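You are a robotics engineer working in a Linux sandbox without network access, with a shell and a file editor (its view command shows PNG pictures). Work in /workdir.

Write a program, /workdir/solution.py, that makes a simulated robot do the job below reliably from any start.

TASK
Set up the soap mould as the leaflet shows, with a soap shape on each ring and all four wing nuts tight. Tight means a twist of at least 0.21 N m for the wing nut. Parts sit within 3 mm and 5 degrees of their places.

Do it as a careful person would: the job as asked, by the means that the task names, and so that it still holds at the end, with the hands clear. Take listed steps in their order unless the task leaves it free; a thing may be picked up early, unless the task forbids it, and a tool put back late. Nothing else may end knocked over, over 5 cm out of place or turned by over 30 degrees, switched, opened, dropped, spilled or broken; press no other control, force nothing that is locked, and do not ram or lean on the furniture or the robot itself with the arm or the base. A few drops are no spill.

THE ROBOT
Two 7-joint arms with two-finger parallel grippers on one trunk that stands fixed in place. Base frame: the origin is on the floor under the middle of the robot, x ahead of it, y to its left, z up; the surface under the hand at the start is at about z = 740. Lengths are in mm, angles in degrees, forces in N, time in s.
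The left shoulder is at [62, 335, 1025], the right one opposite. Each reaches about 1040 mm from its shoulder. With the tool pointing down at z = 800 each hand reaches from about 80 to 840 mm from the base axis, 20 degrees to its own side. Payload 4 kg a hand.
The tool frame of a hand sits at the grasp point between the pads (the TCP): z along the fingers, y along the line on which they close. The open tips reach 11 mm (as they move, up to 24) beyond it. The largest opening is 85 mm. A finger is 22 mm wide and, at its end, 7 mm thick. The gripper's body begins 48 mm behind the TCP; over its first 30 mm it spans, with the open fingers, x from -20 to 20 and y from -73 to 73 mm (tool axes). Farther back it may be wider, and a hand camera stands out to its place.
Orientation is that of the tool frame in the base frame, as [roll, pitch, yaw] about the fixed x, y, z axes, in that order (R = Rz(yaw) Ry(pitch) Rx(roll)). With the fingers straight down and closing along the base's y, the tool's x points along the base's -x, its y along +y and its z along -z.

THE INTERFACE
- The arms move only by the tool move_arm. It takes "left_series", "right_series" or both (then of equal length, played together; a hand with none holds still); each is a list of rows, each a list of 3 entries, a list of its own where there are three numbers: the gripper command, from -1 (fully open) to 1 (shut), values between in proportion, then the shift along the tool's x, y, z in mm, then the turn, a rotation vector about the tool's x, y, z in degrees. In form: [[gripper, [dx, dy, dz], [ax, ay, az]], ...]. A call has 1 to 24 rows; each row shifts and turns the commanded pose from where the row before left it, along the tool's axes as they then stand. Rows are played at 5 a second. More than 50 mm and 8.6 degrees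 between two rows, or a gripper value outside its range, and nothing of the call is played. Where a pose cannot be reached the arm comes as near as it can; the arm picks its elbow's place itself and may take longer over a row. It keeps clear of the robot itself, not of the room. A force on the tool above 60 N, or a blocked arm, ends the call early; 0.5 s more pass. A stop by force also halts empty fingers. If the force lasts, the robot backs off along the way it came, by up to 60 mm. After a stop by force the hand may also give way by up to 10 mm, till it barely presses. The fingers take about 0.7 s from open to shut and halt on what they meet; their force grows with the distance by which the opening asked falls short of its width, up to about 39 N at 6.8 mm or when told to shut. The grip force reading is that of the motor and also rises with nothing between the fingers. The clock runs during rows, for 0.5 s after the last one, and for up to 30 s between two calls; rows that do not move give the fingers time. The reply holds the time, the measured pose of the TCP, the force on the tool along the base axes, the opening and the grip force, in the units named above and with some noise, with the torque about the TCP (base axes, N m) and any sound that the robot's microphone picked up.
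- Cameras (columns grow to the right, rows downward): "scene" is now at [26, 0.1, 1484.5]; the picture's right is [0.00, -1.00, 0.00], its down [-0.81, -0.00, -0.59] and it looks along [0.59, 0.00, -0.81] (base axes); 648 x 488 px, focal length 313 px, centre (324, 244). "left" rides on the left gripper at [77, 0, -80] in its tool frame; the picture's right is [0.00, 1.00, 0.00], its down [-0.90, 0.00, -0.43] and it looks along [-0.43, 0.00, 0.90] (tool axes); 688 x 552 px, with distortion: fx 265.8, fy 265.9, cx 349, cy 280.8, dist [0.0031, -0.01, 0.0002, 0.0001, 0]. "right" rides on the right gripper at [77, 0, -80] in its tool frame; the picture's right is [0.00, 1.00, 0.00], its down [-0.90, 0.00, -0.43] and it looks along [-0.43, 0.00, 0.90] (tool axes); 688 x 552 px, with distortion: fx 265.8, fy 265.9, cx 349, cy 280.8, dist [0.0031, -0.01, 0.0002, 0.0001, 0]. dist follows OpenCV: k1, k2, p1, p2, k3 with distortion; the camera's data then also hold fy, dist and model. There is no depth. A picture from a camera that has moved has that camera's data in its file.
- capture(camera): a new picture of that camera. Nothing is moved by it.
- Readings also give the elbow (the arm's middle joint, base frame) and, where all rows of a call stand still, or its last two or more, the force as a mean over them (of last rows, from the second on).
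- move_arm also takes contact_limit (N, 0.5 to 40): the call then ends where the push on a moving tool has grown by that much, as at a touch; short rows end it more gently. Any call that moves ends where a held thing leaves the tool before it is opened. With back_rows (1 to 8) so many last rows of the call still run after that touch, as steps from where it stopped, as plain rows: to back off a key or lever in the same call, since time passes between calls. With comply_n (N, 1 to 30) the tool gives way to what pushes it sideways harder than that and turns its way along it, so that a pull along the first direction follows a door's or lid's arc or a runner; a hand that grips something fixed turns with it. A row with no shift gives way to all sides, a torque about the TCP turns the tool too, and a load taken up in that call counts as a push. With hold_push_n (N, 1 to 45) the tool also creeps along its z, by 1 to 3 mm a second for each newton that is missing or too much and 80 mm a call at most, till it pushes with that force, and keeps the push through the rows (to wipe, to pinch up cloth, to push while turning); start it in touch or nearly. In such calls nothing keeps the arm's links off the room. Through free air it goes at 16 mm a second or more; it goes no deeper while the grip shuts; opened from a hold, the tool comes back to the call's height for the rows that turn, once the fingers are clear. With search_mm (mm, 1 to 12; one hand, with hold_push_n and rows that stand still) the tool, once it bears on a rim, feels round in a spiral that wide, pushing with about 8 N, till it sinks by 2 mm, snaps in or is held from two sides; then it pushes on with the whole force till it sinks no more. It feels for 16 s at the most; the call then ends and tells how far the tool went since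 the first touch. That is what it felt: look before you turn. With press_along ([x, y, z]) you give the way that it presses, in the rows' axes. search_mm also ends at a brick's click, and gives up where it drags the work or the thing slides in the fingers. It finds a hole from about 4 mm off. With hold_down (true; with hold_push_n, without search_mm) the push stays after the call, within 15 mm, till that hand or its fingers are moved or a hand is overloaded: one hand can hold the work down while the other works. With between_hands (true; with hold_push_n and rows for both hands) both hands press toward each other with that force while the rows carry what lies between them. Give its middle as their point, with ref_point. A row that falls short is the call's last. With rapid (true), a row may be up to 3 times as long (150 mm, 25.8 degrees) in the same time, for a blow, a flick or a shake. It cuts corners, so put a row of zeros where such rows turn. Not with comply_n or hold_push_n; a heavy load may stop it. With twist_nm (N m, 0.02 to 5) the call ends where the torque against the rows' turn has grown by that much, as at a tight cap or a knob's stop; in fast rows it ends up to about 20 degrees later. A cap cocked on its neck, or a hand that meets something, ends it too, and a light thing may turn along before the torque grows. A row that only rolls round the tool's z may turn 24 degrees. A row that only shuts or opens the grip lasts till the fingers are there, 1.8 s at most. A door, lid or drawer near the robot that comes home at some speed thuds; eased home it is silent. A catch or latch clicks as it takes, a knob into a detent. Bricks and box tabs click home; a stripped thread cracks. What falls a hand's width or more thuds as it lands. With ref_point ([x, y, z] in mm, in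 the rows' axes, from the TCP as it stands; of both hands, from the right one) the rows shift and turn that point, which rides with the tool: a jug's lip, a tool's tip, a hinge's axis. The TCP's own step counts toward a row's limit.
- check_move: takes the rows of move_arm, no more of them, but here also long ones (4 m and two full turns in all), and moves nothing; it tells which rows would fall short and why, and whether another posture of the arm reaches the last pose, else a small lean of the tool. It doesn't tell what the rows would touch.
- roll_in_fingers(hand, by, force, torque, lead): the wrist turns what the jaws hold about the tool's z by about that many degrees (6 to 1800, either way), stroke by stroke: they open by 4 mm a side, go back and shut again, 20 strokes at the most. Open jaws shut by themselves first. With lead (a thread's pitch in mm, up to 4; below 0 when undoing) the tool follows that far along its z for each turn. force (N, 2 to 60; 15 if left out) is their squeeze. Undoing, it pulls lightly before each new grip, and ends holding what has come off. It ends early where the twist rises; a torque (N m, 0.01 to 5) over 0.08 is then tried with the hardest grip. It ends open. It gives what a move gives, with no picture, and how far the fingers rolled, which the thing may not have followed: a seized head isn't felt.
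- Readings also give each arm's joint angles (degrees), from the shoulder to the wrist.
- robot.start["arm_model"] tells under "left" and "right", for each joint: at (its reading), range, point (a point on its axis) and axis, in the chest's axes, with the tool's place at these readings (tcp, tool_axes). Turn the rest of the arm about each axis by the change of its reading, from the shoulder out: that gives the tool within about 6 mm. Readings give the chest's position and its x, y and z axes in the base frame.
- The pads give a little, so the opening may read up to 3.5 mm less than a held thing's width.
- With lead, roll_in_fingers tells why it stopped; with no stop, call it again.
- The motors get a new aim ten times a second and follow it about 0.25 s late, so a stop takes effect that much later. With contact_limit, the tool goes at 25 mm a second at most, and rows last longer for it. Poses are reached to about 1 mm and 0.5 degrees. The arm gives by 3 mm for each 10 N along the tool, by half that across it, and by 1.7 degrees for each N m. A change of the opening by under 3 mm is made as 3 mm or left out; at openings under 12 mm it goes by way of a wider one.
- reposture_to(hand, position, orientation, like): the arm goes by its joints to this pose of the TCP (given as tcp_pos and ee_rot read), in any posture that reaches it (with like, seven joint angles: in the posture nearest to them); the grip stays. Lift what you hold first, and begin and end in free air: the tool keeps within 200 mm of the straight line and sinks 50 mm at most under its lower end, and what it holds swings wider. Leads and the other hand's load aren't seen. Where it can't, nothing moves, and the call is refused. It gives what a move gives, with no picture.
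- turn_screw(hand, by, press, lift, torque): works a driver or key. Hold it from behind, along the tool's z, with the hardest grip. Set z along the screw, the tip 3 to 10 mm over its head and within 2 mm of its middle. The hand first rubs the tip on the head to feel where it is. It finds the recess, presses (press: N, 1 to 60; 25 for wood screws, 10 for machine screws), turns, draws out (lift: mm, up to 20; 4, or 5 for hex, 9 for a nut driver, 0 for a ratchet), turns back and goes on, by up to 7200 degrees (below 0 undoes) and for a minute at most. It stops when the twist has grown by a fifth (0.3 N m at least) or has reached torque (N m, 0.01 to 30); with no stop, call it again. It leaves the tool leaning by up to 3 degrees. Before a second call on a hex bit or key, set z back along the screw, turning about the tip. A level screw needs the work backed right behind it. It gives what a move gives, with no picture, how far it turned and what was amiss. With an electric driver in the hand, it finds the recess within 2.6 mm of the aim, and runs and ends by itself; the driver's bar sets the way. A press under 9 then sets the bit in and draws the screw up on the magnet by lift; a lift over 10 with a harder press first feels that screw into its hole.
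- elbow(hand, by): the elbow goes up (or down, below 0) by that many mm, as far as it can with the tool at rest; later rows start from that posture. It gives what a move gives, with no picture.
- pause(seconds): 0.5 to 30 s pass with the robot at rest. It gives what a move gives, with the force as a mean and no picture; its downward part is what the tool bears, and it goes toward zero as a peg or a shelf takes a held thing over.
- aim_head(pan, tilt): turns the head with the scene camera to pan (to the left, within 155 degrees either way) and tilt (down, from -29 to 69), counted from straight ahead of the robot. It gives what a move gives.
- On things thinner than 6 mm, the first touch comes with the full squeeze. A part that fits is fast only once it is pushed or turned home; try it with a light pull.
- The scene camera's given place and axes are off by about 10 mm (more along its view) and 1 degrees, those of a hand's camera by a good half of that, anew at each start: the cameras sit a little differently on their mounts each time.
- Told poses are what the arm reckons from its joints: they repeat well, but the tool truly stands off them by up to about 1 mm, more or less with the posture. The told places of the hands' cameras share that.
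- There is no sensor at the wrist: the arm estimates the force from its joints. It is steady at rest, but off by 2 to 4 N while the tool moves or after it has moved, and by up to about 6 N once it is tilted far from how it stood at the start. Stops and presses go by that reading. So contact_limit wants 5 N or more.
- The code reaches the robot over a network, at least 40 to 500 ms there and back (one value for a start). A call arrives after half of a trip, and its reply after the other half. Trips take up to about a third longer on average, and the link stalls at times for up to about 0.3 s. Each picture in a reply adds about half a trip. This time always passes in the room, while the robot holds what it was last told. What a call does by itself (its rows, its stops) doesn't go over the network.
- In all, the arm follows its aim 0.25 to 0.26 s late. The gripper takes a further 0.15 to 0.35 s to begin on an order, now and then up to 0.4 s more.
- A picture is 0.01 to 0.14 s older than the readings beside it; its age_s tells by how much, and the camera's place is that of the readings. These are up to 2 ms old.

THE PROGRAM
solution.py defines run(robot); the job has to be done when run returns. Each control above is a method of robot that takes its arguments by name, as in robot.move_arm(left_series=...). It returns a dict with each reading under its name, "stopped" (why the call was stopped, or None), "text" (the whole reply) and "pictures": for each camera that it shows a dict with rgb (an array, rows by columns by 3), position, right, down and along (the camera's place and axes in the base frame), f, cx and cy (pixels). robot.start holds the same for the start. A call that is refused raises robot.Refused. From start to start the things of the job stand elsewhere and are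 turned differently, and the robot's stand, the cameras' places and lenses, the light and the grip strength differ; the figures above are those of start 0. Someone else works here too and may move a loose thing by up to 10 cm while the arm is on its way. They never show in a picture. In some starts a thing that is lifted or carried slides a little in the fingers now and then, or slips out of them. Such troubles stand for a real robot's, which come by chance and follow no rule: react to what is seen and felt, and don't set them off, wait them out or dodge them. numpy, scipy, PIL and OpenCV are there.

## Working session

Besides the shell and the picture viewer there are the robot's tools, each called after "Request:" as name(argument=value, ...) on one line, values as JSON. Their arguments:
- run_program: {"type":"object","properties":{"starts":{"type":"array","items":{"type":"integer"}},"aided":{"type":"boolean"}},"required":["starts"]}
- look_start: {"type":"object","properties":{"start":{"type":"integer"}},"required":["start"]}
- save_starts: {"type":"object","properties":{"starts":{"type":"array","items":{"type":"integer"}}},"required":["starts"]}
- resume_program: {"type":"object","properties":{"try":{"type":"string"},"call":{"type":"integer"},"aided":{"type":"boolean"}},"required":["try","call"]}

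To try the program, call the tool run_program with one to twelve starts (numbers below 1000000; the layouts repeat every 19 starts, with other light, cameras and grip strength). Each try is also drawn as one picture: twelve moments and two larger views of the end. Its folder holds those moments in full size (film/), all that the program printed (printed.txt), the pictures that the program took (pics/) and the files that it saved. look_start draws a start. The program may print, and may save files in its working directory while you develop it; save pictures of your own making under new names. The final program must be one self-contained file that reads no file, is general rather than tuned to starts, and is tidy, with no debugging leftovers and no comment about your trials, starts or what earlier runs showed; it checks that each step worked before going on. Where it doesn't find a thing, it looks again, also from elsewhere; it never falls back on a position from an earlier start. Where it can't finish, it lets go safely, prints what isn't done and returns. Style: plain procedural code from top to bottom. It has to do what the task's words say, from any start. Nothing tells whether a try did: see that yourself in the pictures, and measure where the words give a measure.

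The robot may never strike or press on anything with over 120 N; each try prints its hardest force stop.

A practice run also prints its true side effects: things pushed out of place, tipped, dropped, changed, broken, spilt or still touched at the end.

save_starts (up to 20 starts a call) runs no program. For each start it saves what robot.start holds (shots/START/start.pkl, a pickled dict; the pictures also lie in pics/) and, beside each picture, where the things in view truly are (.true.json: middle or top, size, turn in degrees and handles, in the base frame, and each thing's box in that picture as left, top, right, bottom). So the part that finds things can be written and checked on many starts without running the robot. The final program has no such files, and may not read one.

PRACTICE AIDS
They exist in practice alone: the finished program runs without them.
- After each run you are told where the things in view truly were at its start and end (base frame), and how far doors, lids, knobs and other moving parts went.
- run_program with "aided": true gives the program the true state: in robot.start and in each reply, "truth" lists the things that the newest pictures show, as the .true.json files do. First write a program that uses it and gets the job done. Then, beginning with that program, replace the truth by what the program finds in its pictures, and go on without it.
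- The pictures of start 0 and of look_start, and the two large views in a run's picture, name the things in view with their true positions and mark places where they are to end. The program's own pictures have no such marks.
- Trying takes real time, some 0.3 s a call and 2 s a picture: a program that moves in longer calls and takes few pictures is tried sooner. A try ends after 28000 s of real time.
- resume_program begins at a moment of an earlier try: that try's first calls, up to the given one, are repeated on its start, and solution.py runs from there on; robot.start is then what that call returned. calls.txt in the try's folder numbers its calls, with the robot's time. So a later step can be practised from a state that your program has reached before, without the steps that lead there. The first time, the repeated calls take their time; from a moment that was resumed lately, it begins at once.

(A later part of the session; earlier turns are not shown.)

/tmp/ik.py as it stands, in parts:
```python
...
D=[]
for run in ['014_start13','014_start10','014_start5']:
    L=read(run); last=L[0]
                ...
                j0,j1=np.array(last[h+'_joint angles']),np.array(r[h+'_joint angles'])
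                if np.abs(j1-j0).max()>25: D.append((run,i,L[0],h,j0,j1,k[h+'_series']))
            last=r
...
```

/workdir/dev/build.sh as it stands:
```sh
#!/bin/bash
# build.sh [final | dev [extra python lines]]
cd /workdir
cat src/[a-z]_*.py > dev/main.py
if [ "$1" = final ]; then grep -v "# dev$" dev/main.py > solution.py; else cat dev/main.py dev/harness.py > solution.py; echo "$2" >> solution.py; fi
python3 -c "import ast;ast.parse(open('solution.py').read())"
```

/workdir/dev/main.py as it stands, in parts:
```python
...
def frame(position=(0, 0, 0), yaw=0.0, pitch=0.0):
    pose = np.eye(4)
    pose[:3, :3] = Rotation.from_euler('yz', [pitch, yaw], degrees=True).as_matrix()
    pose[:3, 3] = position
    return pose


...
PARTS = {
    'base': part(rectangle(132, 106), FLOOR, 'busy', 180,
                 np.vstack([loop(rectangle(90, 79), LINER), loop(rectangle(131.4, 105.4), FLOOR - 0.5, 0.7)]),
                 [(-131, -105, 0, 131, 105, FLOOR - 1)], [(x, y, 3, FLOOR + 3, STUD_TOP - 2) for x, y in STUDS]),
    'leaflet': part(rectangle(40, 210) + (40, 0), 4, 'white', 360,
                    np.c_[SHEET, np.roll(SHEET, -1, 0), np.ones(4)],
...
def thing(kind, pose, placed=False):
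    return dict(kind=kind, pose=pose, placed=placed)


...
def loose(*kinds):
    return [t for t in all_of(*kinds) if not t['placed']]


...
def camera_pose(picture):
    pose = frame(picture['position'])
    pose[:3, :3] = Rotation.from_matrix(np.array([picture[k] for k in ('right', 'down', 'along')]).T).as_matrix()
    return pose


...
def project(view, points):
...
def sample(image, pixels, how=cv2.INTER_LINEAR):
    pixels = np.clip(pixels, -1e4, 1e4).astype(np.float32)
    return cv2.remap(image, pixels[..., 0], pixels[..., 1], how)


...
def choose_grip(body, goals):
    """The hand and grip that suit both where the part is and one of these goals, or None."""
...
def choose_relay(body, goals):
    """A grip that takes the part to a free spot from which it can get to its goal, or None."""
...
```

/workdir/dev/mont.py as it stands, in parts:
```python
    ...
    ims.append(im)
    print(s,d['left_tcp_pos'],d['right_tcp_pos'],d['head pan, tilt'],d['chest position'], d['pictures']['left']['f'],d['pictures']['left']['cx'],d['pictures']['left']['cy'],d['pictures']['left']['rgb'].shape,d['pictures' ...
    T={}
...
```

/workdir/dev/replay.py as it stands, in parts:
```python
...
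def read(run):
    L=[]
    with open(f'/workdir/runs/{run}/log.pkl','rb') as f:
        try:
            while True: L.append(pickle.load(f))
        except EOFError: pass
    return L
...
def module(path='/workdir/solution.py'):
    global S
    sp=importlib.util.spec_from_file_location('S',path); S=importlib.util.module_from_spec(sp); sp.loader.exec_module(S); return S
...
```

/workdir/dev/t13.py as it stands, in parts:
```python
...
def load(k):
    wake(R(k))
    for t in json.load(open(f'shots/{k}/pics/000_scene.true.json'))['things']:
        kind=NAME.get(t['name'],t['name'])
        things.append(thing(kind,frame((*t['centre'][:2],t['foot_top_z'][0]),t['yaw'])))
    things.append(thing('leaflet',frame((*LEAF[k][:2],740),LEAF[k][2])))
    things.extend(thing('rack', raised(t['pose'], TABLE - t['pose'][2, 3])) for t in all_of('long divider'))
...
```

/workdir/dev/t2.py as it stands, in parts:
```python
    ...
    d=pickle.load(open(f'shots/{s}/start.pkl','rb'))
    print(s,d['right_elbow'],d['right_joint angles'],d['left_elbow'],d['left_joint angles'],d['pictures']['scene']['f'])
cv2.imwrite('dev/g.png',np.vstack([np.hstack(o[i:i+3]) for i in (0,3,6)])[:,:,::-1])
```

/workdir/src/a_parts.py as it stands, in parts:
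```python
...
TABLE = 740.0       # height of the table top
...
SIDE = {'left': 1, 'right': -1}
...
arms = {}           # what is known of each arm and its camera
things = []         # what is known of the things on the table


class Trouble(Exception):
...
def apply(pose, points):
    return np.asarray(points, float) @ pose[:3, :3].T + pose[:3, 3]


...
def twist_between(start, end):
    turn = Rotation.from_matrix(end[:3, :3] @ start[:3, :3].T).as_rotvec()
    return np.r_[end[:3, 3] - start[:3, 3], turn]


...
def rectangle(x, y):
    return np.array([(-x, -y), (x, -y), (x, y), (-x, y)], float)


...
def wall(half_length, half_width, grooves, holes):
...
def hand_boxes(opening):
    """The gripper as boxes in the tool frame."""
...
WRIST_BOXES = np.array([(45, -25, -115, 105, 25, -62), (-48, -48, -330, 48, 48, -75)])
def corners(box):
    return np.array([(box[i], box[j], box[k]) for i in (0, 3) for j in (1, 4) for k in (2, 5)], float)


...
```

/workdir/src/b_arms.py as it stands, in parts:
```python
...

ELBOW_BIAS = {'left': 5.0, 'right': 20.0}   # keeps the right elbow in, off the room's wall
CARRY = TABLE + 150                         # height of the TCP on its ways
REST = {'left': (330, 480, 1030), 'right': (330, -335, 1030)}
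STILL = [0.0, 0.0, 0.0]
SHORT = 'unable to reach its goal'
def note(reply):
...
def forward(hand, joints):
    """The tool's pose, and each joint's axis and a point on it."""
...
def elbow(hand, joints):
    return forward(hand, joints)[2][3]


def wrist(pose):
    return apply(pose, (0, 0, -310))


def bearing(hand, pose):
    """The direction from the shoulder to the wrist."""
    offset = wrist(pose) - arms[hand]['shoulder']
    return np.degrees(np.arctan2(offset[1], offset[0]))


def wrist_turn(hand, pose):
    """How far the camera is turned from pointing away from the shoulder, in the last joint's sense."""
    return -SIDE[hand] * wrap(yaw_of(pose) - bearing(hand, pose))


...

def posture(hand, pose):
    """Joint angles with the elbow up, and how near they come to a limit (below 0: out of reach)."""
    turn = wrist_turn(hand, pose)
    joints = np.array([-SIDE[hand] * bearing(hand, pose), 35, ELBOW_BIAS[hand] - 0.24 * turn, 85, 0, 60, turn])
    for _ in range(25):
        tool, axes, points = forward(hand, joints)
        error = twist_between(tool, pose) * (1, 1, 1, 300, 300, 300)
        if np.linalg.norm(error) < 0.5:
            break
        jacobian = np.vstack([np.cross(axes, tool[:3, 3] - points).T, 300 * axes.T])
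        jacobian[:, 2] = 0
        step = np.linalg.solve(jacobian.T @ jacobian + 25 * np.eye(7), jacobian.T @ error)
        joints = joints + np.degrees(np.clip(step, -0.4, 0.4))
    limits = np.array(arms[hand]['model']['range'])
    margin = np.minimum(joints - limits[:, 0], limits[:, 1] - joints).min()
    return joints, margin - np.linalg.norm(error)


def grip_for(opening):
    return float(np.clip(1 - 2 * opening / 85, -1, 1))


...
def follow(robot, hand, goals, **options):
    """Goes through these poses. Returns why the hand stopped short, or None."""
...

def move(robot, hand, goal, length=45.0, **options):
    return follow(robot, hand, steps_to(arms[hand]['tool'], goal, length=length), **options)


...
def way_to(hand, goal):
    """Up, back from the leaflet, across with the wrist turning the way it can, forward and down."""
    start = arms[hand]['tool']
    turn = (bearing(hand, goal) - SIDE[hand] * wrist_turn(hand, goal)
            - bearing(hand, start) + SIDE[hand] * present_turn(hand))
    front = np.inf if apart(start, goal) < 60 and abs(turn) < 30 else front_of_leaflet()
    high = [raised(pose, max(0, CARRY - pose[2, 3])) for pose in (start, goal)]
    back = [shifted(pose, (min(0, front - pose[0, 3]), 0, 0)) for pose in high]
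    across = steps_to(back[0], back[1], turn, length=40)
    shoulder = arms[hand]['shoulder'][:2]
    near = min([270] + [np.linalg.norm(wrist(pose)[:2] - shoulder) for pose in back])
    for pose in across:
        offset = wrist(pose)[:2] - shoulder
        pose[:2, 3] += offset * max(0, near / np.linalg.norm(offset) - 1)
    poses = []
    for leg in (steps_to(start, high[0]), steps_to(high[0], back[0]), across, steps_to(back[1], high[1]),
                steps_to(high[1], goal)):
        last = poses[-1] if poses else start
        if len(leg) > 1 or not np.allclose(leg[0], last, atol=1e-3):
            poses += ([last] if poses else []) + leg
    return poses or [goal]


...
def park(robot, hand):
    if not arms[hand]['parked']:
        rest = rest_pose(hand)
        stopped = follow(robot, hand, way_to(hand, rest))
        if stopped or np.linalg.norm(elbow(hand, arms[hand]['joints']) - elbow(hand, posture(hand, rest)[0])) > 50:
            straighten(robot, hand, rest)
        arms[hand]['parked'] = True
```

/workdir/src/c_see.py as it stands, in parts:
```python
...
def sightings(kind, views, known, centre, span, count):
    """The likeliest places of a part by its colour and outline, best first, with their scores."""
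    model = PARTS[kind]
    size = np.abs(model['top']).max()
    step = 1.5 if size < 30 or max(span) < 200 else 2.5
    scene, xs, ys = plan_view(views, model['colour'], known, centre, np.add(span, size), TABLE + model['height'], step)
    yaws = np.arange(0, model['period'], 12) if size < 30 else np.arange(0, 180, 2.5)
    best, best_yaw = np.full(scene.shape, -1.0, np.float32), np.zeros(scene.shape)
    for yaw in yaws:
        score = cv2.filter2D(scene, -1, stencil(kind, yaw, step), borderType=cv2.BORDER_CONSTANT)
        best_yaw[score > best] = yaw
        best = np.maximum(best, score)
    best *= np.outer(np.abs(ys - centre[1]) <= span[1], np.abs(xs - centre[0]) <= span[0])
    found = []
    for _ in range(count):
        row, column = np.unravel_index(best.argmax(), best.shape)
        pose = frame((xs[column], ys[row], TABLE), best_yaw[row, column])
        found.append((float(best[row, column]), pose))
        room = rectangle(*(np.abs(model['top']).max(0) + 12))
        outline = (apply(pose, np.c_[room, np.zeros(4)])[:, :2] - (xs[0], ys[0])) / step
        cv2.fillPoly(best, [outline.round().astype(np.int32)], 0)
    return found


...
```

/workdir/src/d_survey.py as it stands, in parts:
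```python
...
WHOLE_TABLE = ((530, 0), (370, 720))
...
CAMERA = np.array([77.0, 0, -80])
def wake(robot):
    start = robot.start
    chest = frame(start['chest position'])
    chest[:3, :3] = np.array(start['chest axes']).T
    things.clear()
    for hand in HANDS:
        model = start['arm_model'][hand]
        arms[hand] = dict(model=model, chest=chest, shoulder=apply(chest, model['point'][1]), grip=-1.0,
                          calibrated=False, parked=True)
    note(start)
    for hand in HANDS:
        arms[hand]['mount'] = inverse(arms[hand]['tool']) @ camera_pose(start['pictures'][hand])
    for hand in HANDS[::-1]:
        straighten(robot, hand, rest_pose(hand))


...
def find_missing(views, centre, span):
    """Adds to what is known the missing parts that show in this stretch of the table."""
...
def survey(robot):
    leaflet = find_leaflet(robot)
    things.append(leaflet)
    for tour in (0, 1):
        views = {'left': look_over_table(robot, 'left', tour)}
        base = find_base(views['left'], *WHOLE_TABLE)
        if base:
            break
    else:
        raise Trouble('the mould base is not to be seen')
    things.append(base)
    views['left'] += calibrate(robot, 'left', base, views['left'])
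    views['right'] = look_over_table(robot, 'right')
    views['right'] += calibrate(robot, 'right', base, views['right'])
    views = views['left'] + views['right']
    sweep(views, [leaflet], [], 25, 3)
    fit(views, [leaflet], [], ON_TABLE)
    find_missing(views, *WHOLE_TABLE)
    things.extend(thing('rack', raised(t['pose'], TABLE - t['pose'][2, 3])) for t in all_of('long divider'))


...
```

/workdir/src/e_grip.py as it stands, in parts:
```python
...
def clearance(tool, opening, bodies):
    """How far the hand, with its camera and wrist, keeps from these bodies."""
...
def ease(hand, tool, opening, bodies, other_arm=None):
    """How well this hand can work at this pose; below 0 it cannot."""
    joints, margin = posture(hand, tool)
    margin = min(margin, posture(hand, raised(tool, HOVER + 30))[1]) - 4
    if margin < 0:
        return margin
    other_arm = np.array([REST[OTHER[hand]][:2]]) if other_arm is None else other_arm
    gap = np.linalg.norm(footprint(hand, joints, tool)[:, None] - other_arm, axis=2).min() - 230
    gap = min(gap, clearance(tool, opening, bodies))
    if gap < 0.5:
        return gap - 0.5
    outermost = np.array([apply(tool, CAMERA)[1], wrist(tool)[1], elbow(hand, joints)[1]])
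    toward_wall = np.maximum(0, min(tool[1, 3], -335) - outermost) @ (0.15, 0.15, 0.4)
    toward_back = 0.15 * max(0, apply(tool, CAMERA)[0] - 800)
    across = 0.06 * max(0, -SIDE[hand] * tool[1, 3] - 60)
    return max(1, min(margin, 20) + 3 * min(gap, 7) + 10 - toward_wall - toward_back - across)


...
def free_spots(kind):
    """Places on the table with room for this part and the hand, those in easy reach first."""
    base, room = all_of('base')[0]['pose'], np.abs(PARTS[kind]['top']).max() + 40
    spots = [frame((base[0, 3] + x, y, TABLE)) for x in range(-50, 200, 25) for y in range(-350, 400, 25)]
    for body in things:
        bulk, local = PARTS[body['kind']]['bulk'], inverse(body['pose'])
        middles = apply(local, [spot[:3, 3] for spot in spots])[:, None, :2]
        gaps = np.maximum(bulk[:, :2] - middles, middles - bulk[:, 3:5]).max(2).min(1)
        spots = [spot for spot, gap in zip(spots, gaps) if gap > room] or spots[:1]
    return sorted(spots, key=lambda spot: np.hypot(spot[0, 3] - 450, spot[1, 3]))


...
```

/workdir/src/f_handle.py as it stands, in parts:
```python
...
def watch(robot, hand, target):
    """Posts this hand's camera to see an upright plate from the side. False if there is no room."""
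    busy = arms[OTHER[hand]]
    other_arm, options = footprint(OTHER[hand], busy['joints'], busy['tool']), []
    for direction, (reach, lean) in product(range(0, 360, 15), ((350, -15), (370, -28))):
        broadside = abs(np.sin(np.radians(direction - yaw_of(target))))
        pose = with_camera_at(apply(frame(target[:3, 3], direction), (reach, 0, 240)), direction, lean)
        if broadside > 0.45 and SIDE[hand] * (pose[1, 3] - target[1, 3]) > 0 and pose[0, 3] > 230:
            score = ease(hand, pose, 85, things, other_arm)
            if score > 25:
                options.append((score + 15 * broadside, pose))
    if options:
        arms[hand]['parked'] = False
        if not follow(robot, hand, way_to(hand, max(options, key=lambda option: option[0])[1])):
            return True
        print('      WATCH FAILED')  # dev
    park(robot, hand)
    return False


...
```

```bash
cd /workdir; sed -e "s/\['014_start13','014_start10','014_start5'\]/['023_start13']/; s/D.append((run,i,L\[0\]/D.append((run,i,read('014_start13')[0] if not D else D[0][2]/; s/if d>40/if d>8 and i<200/" /tmp/ik.py > /tmp/ik2.py; python3 /tmp/ik2.py; python3 - <<'E'
import json,glob,numpy as np
P={}
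for f in glob.glob('/workdir/shots/*/**/*scene.true.json',recursive=True):
    d=json.load(open(f)); d=d if isinstance(d,list) else d.get('things',d)
    for t in d: P.setdefault(t['name'],[]).append(t.get('centre') or t.get('top'))
for k,v in P.items(): v=np.array(v); print(k,len(v),v.min(0),v.max(0))
E
```

```text
114
023_start13 107 left 8 [ 18.  44. -47. 100.  39.  54.  46.] [ 91.  60.  81. 103. -62.  76. -46.] [ 48.  34.   1. 101.  -1.  45. -99.] 290
023_start13 111 left 8 [ 76.  40.  44. 103. -35.  52. 112.] [ 92.  64.  86. 103. -65.  81. -43.] [ 91.  61.  82. 103. -62.  77. -45.] 24
023_start13 115 left 8 [ 80.  43.  52. 103. -40.  55. 117.] [ 92.  67.  90. 103. -68.  85. -42.] [ 92.  64.  86. 103. -65.  81. -44.] 25
023_start13 125 left 15 [ 92.  69.  92. 103. -69.  87. -41.] [ 83.  46.  58. 103. -45.  58. 122.] [ 86.  49.  64. 103. -50.  62. 125.] 27
023_start13 133 left 15 [ 92.  68.  91. 103. -68.  86. -41.] [ 83.  45.  57. 103. -44.  58. 121.] [ 85.  48.  62. 103. -48.  61. 124.] 24
023_start13 149 left 15 [ 92.  70.  93. 103. -70.  88. -40.] [ 84.  46.  60. 103. -47.  59. 123.] [ 86.  50.  66. 103. -51.  63. 126.] 29
023_start13 176 right 8 [ 32.  50.  27.  71. -23.  64. -65.] [ -5.  60. -54.  69.  48.  73.  71.] [ 10.  50. -17.  70.  15.  62.  90.] 115
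023_start13 180 right 8 [ 11.  50. -15.  70.  13.  62. -89.] [ -9.  69. -73.  69.  64.  83.  64.] [ -5.  60. -55.  69.  48.  73.  70.] 68
023_start13 182 right 15 [ -9.  69. -73.  69.  64.  83.  64.] [   1.   54.  -37.   70.   32.   66. -101.] [  -1.   56.  -43.   69.   38.   68. -103.] 19
023_start13 194 right 15 [ -9.  69. -74.  69.  65.  83.  63.] [   1.   54.  -37.   70.   33.   66. -101.] [  -1.   56.  -43.   70.   38.   68. -104.] 22
[1, 1, 1, 1, 1, 1, 1] [  3.5    7.32  24.06 290.43]
mould base 39 [371. -80. 781.] [595. 120. 781.]
long divider 39 [ 293. -365.  768.] [ 489. -162.  768.]
long wall 78 [214. -64. 760.] [507. 596. 760.]
end wall 78 [ 255. -524.  760.] [738. -66. 768.]
cross divider 78 [ 230. -368.  768.] [ 458. -148.  768.]
clamp bar 78 [360. 180. 746.] [759. 618. 746.]
soap heart 78 [ 212. -561.  752.] [758. 137. 752.]
soap star 78 [ 336. -543.  752.] [ 799. -104.  752.]
soap flower 78 [ 275. -486.  752.] [834. 183. 752.]
```

```bash
cd /workdir; ls shots | head -50 | tr '\n' ' '; cat > /tmp/wall.py <<'E'
import sys; sys.path.insert(0,'/workdir/dev')
from replay import *
import json,glob
S=module()
ims=[]
for s in sorted(map(int,os.listdir('/workdir/shots')))[:19]:
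    st=pickle.load(open(f'/workdir/shots/{s}/start.pkl','rb'))
    d=json.load(open(glob.glob(f'/workdir/shots/{s}/**/*scene.true.json',recursive=True)[0])); d=d if isinstance(d,list) else d.get('things',d)
    t=min(d,key=lambda t:(t.get('centre') or t.get('top'))[1]); print(s,t['name'],t.get('centre'))
    p=st['pictures']['scene']
    v=dict(pose=S.camera_pose(p),focal=np.full(2,p['f']),dist=np.zeros(5),centre=np.array([p['cx'],p['cy']]))
    im=np.ascontiguousarray(p['rgb'][...,::-1])
    for y in (-600,-650,-700):
        for x in range(200,1000,50):
            q=S.project(v,np.array([[x,y,740.]]))[0]; cv2.circle(im,tuple(q.round().astype(int).tolist()),1,(0,0,255),-1)
    ims.append(im[60:420,348:648])
cv2.imwrite('/tmp/o.png',np.vstack([np.hstack(ims[i:i+6]) for i in (0,6,12)]))
E
python3 /tmp/wall.py
```

```text
0 1 10 100 101 102 103 104 105 106 107 108 109 11 110 111 112 113 114 115 116 117 118 119 12 13 14 15 16 17 18 2 3 4 5 6 7 8 9 0 soap heart [486.0, -482.0, 752.0]
1 soap flower [781.0, -351.0, 752.0]
2 soap star [608.0, -395.0, 752.0]
3 soap heart [387.0, -368.0, 752.0]
4 soap star [724.0, -253.0, 752.0]
5 soap star [433.0, -339.0, 752.0]
6 soap flower [588.0, -380.0, 752.0]
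7 soap star [577.0, -380.0, 752.0]
8 end wall [455.0, -438.0, 760.0]
9 soap heart [622.0, -561.0, 752.0]
10 soap star [357.0, -462.0, 752.0]
11 end wall [537.0, -524.0, 760.0]
12 end wall [588.0, -497.0, 760.0]
13 soap star [608.0, -476.0, 752.0]
14 soap star [463.0, -295.0, 752.0]
15 soap star [494.0, -364.0, 752.0]
16 soap flower [631.0, -377.0, 752.0]
17 soap star [487.0, -543.0, 752.0]
18 soap star [508.0, -503.0, 752.0]
```

View /tmp/o.png

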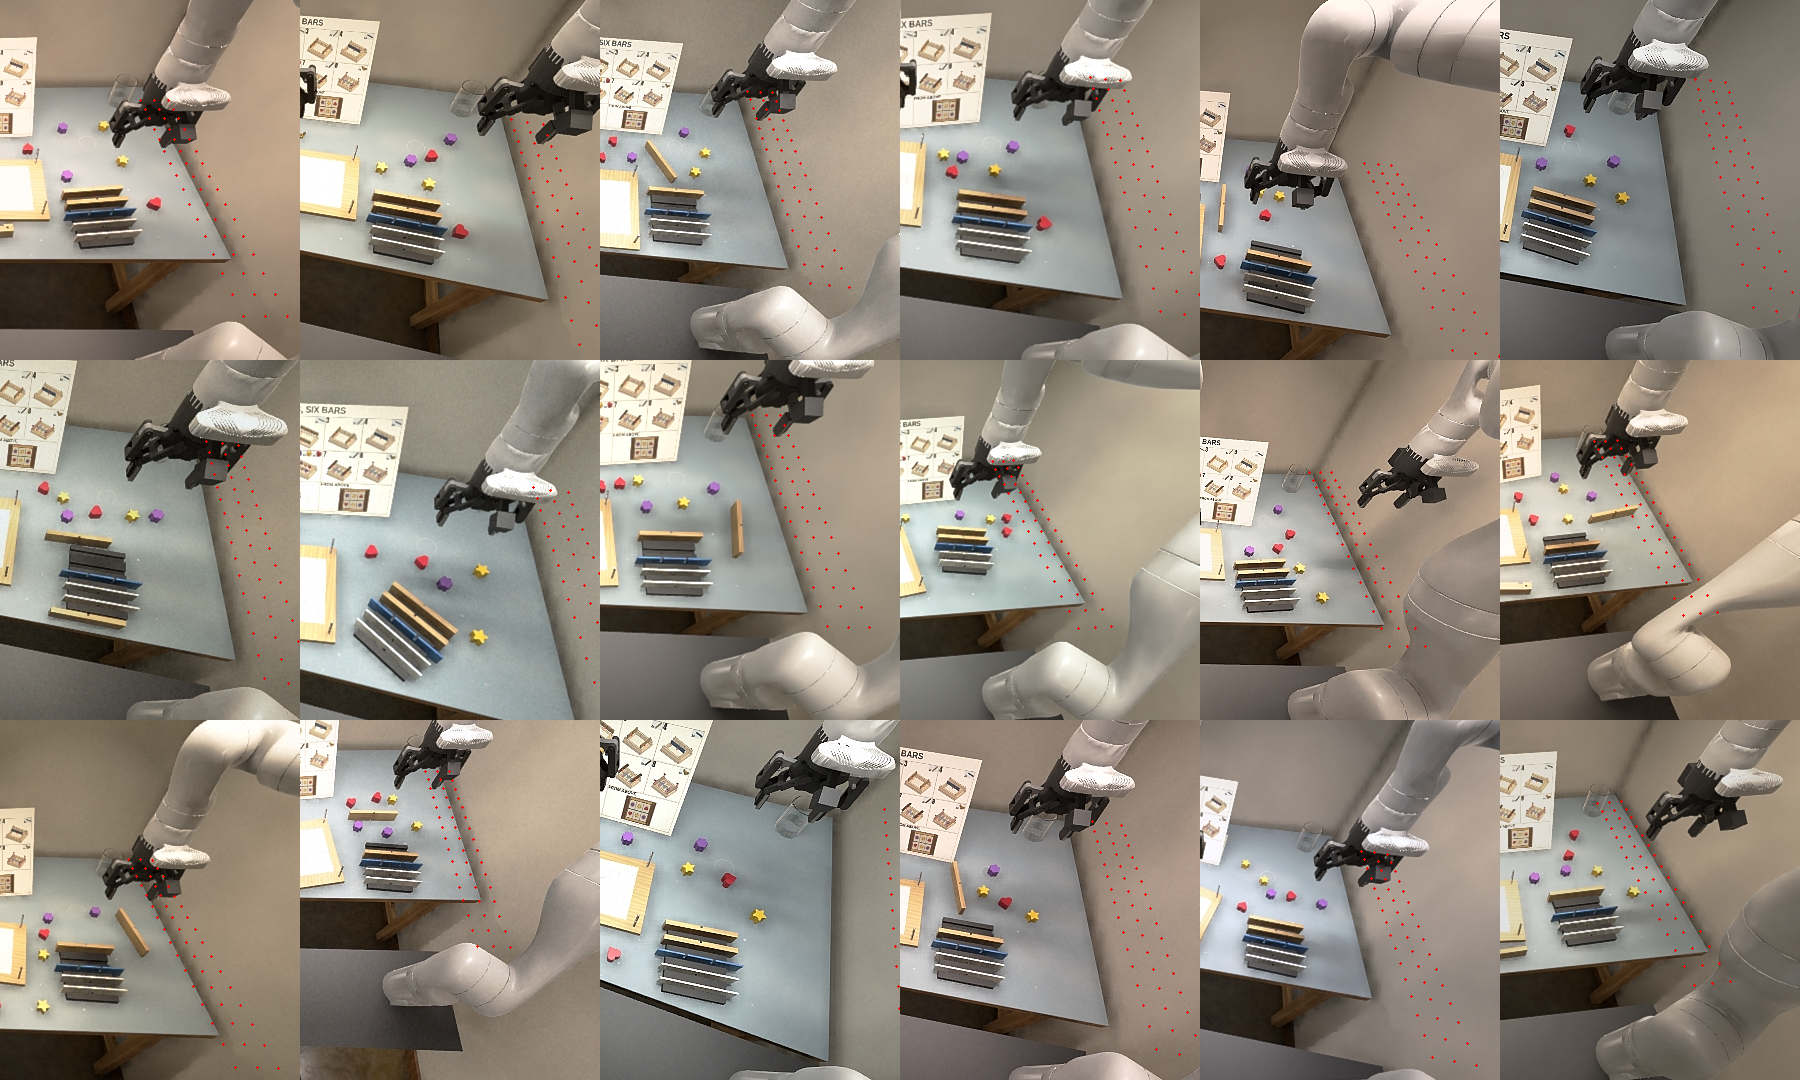

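```bash
cd /workdir; cat > /tmp/wall2.py <<'E'
import sys; sys.path.insert(0,'/workdir/dev')
from replay import *
import json,glob
S=module()
ims=[]
for s in range(19):
    st=pickle.load(open(f'/workdir/shots/{s}/start.pkl','rb'))
    d=json.load(open(glob.glob(f'/workdir/shots/{s}/**/*scene.true.json',recursive=True)[0])); d=d if isinstance(d,list) else d.get('things',d)
    lf=[t for t in d if 'leaf' in t['name']]
    print(s,[(t['name'],t['centre'],t['yaw']) for t in d if 'leaf' in t['name'] or 'beak' in t['name']],st['right_tcp_pos'],st['right_elbow'])
    p=st['pictures']['scene']
    v=dict(pose=S.camera_pose(p),focal=np.full(2,p['f']),dist=np.zeros(5),centre=np.array([p['cx'],p['cy']]))
    xs=np.arange(1100,50,-3.); ys=np.arange(-200,-800,-3.)
    g=np.dstack([np.tile(xs[:,None],(1,len(ys))),np.tile(ys[None],(len(xs),1)),np.full((len(xs),len(ys)),740.)])
    im=np.ascontiguousarray(S.sample(p['rgb'],S.project(v,g))[...,::-1])
    for y in (-400,-500,-600,-700): im[::4,int((-200-y)/3)]=(0,0,255)
    for x in (200,400,600,800): im[int((1100-x)/3),::6]=(0,0,255)
    cv2.putText(im,str(s),(5,20),0,0.7,(0,255,255),2)
    ims.append(im)
ims.append(im*0)
cv2.imwrite('/tmp/o.png',np.vstack([np.hstack(ims[i:i+10]) for i in (0,10)]))
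E
python3 /tmp/wall2.py
```

```text
0 [] [446.7, -310.0, 1046.5] [218.1, -526.1, 1362.1]
1 [] [466.8, -278.6, 1091.6] [212.1, -463.1, 1394.0]
2 [] [451.4, -302.2, 1092.1] [196.0, -486.0, 1392.1]
3 [] [482.5, -250.7, 1029.7] [255.0, -464.9, 1373.0]
4 [] [436.1, -145.5, 1054.3] [200.9, -346.0, 1421.0]
5 [] [424.1, -177.8, 1084.0] [170.0, -360.0, 1430.0]
6 [] [407.0, -213.3, 1084.0] [170.2, -418.1, 1421.0]
7 [] [492.2, -231.3, 1003.6] [259.1, -431.9, 1381.1]
8 [] [453.6, -299.6, 1101.1] [193.0, -476.2, 1397.0]
9 [] [458.8, -291.3, 1049.2] [229.0, -506.0, 1368.1]
10 [] [483.9, -512.0, 1041.2] [240.0, -321.0, 1404.9]
11 [] [431.2, -331.4, 1064.0] [190.0, -532.9, 1370.1]
12 [] [476.4, -338.4, 1044.3] [208.1, -501.0, 1380.0]
13 [] [529.6, -335.8, 1005.7] [262.0, -497.0, 1354.3]
14 [] [508.0, -193.7, 1053.0] [255.9, -380.0, 1394.2]
15 [] [490.1, -234.5, 1069.8] [244.1, -429.8, 1389.9]
16 [] [472.3, -269.5, 1045.4] [196.2, -407.9, 1415.0]
17 [] [427.6, -458.8, 1060.6] [164.9, -297.0, 1430.9]
18 [] [413.8, -200.4, 1080.1] [184.9, -414.8, 1418.2]
```

View /tmp/o.png

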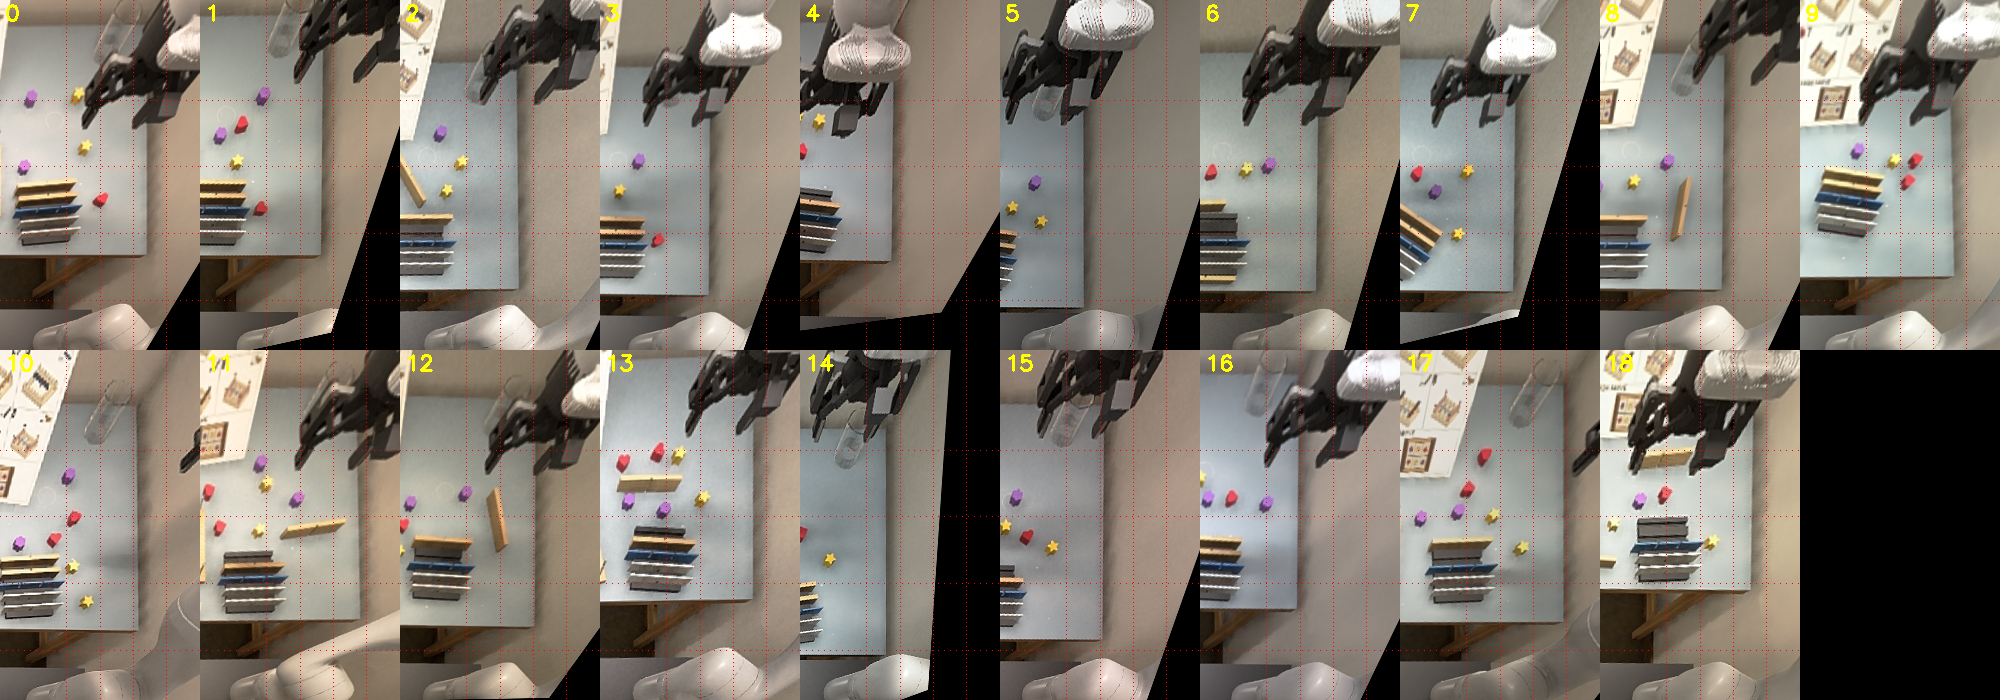

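```bash
cd /workdir; python3 - <<'E'
import re
def sub(f,a,b,n=1):
    s=open(f).read(); assert s.count(a)>=1,(f,a); assert n==0 or s.count(a)==n,(f,a,s.count(a)); open(f,'w').write(s.replace(a,b))
A='src/a_parts.py';B='src/b_arms.py';D='src/d_survey.py';E='src/e_grip.py';F='src/f_handle.py'
sub(A,"things = []         # what is known of the things on the table\n","things = []         # what is known of the things on the table\nroom = {}           # how near the wall on the right may be\n")
sub(B,"""ELBOW_BIAS = {'left': 5.0, 'right': 20.0}   # keeps the right elbow in, off the room's wall
CARRY = TABLE + 150                         # height of the TCP on its ways
""","""CARRY = TABLE + 150     # height of the TCP on its ways
ELBOW_ROOM = 85.0       # how far the elbow keeps from the wall
""")
s=open(B).read()
a=s.index('def posture(');b=s.index('def grip_for')
s=s[:a]+'''def nudge(hand, joints, pose, free=1):
    """Joint angles nearer to this pose by the least motion of the free joints, and how far off the tool was."""
    tool, axes, points = forward(hand, joints)
    error = twist_between(tool, pose) * (1, 1, 1, 300, 300, 300)
    jacobian = np.vstack([np.cross(axes, tool[:3, 3] - points).T, 300 * axes.T]) * free
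    step = np.linalg.solve(jacobian.T @ jacobian + 25 * np.eye(7), jacobian.T @ error)
    return joints + np.degrees(np.clip(step, -0.4, 0.4)), np.linalg.norm(error)


def posture(hand, pose):
    """Joint angles with the elbow up, and how near they come to a limit (below 0: out of reach)."""
    joints = np.array([-SIDE[hand] * bearing(hand, pose), 35, 0, 85, 0, 60, wrist_turn(hand, pose)])
    for _ in range(25):
        joints, error = nudge(hand, joints, pose, (1, 1, 0, 1, 1, 1, 1))
        if error < 0.5:
            break
    limits = np.array(arms[hand]['model']['range'])
    return joints, np.minimum(joints - limits[:, 0], limits[:, 1] - joints).min() - error


def astray(hand, joints):
    """Whether the elbow has swung far from its top, or toward the wall."""
    shoulder, middle, end = forward(hand, joints)[2][[1, 3, 5]]
    aside = np.cross(end - shoulder, middle - shoulder)[2] / np.linalg.norm((end - shoulder)[:2])
    return abs(aside) > 130 or (aside < 0 and middle[1] < room['wall'] + ELBOW_ROOM)


def off_wall(tool):
    outline = np.vstack([corners(box) for box in np.vstack([hand_boxes(85), WRIST_BOXES])])
    return apply(tool, outline)[:, 1].min() - room['wall']


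'''+s[b:]
s=s.replace('''def move(robot, hand, goal, length=45.0''','''def glide(robot, hand, poses):
    """Follows these poses, raising the elbow wherever it is about to swing out."""
    while True:
        joints, count = arms[hand]['joints'], 0
        for pose in poses:
            joints = nudge(hand, nudge(hand, joints, pose)[0], pose)[0]
            if count > 1 and astray(hand, joints):
                break
            count += 1
        stopped, poses = follow(robot, hand, poses[:count]), poses[count:]
        if stopped or not poses:
            return stopped
        note(robot.elbow(hand=hand, by=200))


def move(robot, hand, goal, length=45.0''')
s=s.replace("follow(robot, hand, way_to(","glide(robot, hand, way_to(")
s=s.replace("""        pose[:2, 3] += offset * max(0, near / np.linalg.norm(offset) - 1)
""","""        pose[:2, 3] += offset * max(0, near / np.linalg.norm(offset) - 1)
        pose[1, 3] -= min(0, off_wall(pose))
""")
s=s.replace("""        if stopped or np.linalg.norm(elbow(hand, arms[hand]['joints']) - elbow(hand, posture(hand, rest)[0])) > 50:
""","""        if stopped or np.abs(arms[hand]['joints'] - posture(hand, rest)[0]).max() > 20:
""")
open(B,'w').write(s)
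sub(F,"follow(robot, hand, way_to(","glide(robot, hand, way_to(")
sub(D,"""    note(start)
""","""    note(start)
    room['wall'] = min(arms['right']['shoulder'][1] - 105, start['right_elbow'][1] - 65)
""")
sub(D,"""    find_missing(views, *WHOLE_TABLE)
    things.extend""","""    find_missing(views, *WHOLE_TABLE)
    room['wall'] = min([room['wall']] + [t['pose'][1, 3] - 90 for t in things])
    things.extend""")
sub(E,"""    gap = min(gap, clearance(tool, opening, bodies))
""","""    gap = min(gap, clearance(tool, opening, bodies), off_wall(tool),
              elbow(hand, joints)[1] - room['wall'] - ELBOW_ROOM)
""")
sub(E,"""    outermost = np.array([apply(tool, CAMERA)[1], wrist(tool)[1], elbow(hand, joints)[1]])
    toward_wall = np.maximum(0, min(tool[1, 3], -335) - outermost) @ (0.15, 0.15, 0.4)
""","")
sub(E," - toward_wall - "," - ")
sub(E,"base, room = all_of","base, margin = all_of"); sub(E,"gap > room]","gap > margin]")
sub('src/c_see.py',"room = rectangle(","taken = rectangle("); sub('src/c_see.py',"np.c_[room, np","np.c_[taken, np")
E
cat dev/t13.py; grep -n "room" src/*.py
```

```text
import sys,pickle,time,json; sys.path.insert(0,'dev')
from main import *
class R:
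    def __init__(s,k): s.start=pickle.load(open(f'shots/{k}/start.pkl','rb'))
    def reposture_to(s,**kw): return s.start
NAME={'mould base':'base','soap heart':'heart','soap star':'star','soap flower':'flower'}
LEAF={0:(754,26,1.4),1:(804,118,3),2:(682,-32,-.7),3:(652,-18,12.9),4:(782,170,-2.6),5:(576,104,-3),6:(694,102,2.3),7:(684,42,10.4),8:(700,-90,3.9),9:(716,-176,2.3),10:(677,-82,-6.7),11:(742,-120,6.7),12:(724,26,5.1),13:(748,21,6.6),14:(636,178,-1.6),15:(682,98,-7.4),16:(788,190,-9),17:(730,-126,-6.7),18:(812,-164,2.8)}
def load(k):
    wake(R(k))
    for t in json.load(open(f'shots/{k}/pics/000_scene.true.json'))['things']:
        kind=NAME.get(t['name'],t['name'])
        things.append(thing(kind,frame((*t['centre'][:2],t['foot_top_z'][0]),t['yaw'])))
    things.append(thing('leaflet',frame((*LEAF[k][:2],740),LEAF[k][2])))
    things.extend(thing('rack', raised(t['pose'], TABLE - t['pose'][2, 3])) for t in all_of('long divider'))
if __name__=='__main__':
  jobs=[('long wall',frame((0,y,FLOOR),a)) for y,a in ((-90,0),(90,180))]+[('end wall',frame((x,0,FLOOR),a)) for x,a in ((97,90),(-97,-90))]+[('long divider',frame((0,0,LINER)))]+[('cross divider',frame((x,0,LINER),90)) for x in (31,-31)]
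  jobs+=[(k,frame((s*x,s*41,LINER),90+90*s)) for k,x in (('flower',-62),('star',0),('heart',62)) for s in (1,-1)]+[('clamp bar',frame((x,0,RIM),90)) for x in (112,-112)]
  for k in map(int,sys.argv[1:]):
    load(k); base=all_of('base')[0]['pose']; out=[]; t0=time.time()
    for kind,place in jobs:
        o=[(choose_grip(b,base@place),b) for b in loose(kind)]
        o=[x for x in o if x[0]]
        if not o: out.append(kind+':NONE'); continue
        g,b=max(o,key=lambda x:x[0]['score'])
        lean=np.degrees(np.arccos(min(1,-g["hold"][2,2])))*np.sign(g['hold'][2,0])
        out.append('%s%s%d/%d'%(kind[:2],g['hand'][0].upper(),g['score'],lean))
        b['pose']=g['goal']; b['placed']=True
    studs=[[int(max(posture(h,tool_frame(apply(base,(x,y,110)),a))[1] for a in (0,90))) for h in HANDS] for x,y in STUDS]
    print(k,' '.join(out),studs,round(time.time()-t0))
src/a_parts.py:30:room = {}           # how near the wall on the right may be
src/b_arms.py:84:    return abs(aside) > 130 or (aside < 0 and middle[1] < room['wall'] + ELBOW_ROOM)
src/b_arms.py:89:    return apply(tool, outline)[:, 1].min() - room['wall']
src/d_survey.py:25:    room['wall'] = min(arms['right']['shoulder'][1] - 105, start['right_elbow'][1] - 65)
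src/d_survey.py:157:    room['wall'] = min([room['wall']] + [t['pose'][1, 3] - 90 for t in things])
src/e_grip.py:51:              elbow(hand, joints)[1] - room['wall'] - ELBOW_ROOM)
src/e_grip.py:82:    """Places on the table with room for this part and the hand, those in easy reach first."""
src/f_handle.py:34:    """Posts this hand's camera to see an upright plate from the side. False if there is no room."""
```

```bash
cd /workdir; dev/build.sh dev "VERBOSE=True"; python3 - <<'E'
s=open('/workdir/dev/t13.py').read()
s=s.replace("    things.extend(thing('rack'","    room['wall'] = min([room['wall']] + [t['pose'][1, 3] - 90 for t in things])\n    things.extend(thing('rack'")
s=s.replace("o=[(choose_grip(b,base@place),b) for b in loose(kind)]","goals=[base@place@frame(yaw=t) for t in range(0,360,PARTS[kind]['period'])]\n        o=[(choose_grip(b,goals),b) for b in loose(kind)]")
s=s.replace("        if not o: out.append(kind+':NONE'); continue","""        if not o:
            o=[x for x in [(choose_relay(b,goals),b) for b in loose(kind)] if x[0]]
            if not o: out.append(kind+':NONE'); continue
            g,b=max(o,key=lambda x:x[0]['score']); b['pose']=g['goal']; out.append('RELAY%s%d'%(g['hand'][0],g['score'])); o=[(choose_grip(b,goals),b)]""")
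s=s.replace("print(k,' '.join(out),studs,","print(k,round(room['wall']),' '.join(out),")
open('/workdir/dev/t13.py','w').write(s)
E
export OMP_NUM_THREADS=1 OPENBLAS_NUM_THREADS=1; (python3 dev/t13.py 0 1 2 3 4 5 6 7 8 9 > /tmp/a.txt 2>&1 &  python3 dev/t13.py 10 11 12 13 14 15 16 17 18 > /tmp/b.txt 2>&1; wait); cat /tmp/a.txt /tmp/b.txt
```

```text
0 -591 loL153/0 loL128/-12 enR151/0 enR149/0 loR153/0 crR148/0 crR136/0 flR147/0 flR112/-12 stR142/0 stR127/-12 heR150/0 RELAYr138 heR150/0 clR104/12 clL131/0 8
1 -528 loL145/0 loL153/0 enR150/0 enR140/0 loR153/0 crR153/0 crR145/0 flR140/0 flR121/0 stR142/0 stR142/0 heR150/0 heR143/0 clL130/0 clL131/0 5
2 -551 loR132/0 loL120/0 enR153/0 enR147/0 loR129/0 crR119/0 crR104/-12 flR147/0 flR147/0 stR142/0 stR142/0 heL149/0 heL118/-12 clL131/0 clL126/0 6
3 -530 loR144/0 loL123/0 enR150/0 enR142/0 loR134/0 crR127/0 crR117/0 flR143/0 flR147/0 stL139/0 stR142/0 heR146/0 heR136/0 clL131/0 clL128/0 5
4 -440 loL153/0 loL147/0 enR153/0 enR118/-12 loR145/0 crR149/0 crR138/0 flL147/0 flR93/-19 stR132/0 stR134/0 heR150/0 heL108/-20 clL131/0 clL131/0 7
5 -440 loL109/-12 long wall:NONE enR146/0 enR139/0 loR132/0 crR129/0 crR126/-12 flR142/0 flR147/0 stR137/0 stR142/0 heR131/0 heL85/-20 clL131/0 clL119/0 8
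6 -483 loL133/0 loL104/-12 enR148/0 enR106/-20 loR132/0 crR125/0 crR115/0 flR146/0 flR137/0 stR141/0 stR132/0 heL149/0 heR140/0 clL129/0 clL128/0 5
7 -497 loL122/0 loL89/-20 enR151/0 enR138/0 loR140/0 crR143/0 crR139/0 flR147/0 flL143/0 stR142/0 stR127/0 heR149/0 heR141/0 clL131/0 clL124/0 5
8 -541 loL107/0 loL97/-12 enR153/0 enR151/0 loR126/0 crR118/0 crR104/-12 flR147/0 flR147/0 stR142/0 stR142/0 heR150/0 heL150/0 clL131/0 clL129/0 5
9 -651 loR137/0 loL150/0 enR147/0 enR153/0 loR153/0 crR153/0 crR153/0 flR147/0 flR144/0 stR142/0 stR142/0 heR149/0 heR149/0 clL131/0 clL127/0 3
10 -552 loL140/0 loL119/0 enR145/0 enR152/0 loR142/0 crR132/0 crR120/0 flR147/0 flR147/0 stR142/0 stR131/0 heR150/0 heR149/0 clL120/0 clL131/0 6
11 -614 loR153/0 loR135/0 enR153/0 enR145/0 loR137/0 crR126/0 crR115/0 flR147/0 flR147/0 stR142/0 stR142/0 heR150/0 heR150/0 clR122/0 clL131/0 6
12 -587 loL142/0 loL122/0 enR153/0 enR151/0 loR153/0 crR146/0 crR135/0 flR147/0 flR147/0 stR142/0 stR127/0 heR149/0 heL150/0 clL122/0 clL131/0 5
13 -566 loL153/0 loL124/0 enR153/0 enR149/0 loR153/0 crR146/0 crR134/0 flR147/0 flR147/0 stR142/0 stR142/0 heR149/0 heR145/0 clL126/0 clL131/0 4
14 -445 loL149/0 loL87/-20 enR140/0 enR121/0 loR119/0 crR115/0 crR102/-12 flL147/0 flR147/0 stL139/0 stR136/0 heR149/0 heL142/0 clL131/0 clL117/0 6
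15 -495 loL129/0 loL99/-12 enR153/0 enR134/0 loR136/0 crR131/0 crR119/-12 flL146/0 flR147/0 stR139/0 stR139/0 heR150/0 heL136/0 clL131/0 clL129/0 5
16 -473 loL153/0 loL146/0 enR149/0 enR142/0 loR148/0 crR151/0 crR142/0 flR135/0 flR147/0 stR132/0 stR122/12 heL145/0 heR147/0 clL131/0 clL131/0 6
17 -633 loL138/0 loR131/0 enR153/0 enL149/0 loR150/0 crR140/0 crR128/0 flR147/0 flR147/0 stR142/0 stR142/0 heR150/0 heR134/0 clR122/0 clL131/0 4
18 -593 loL153/0 loL131/12 enR153/0 enR106/34 loR153/0 crR153/0 crR152/0 flR147/0 flR85/-12 stR142/0 stR142/0 heR150/0 RELAYr121 heL150/0 clL108/12 clL117/12 9
```

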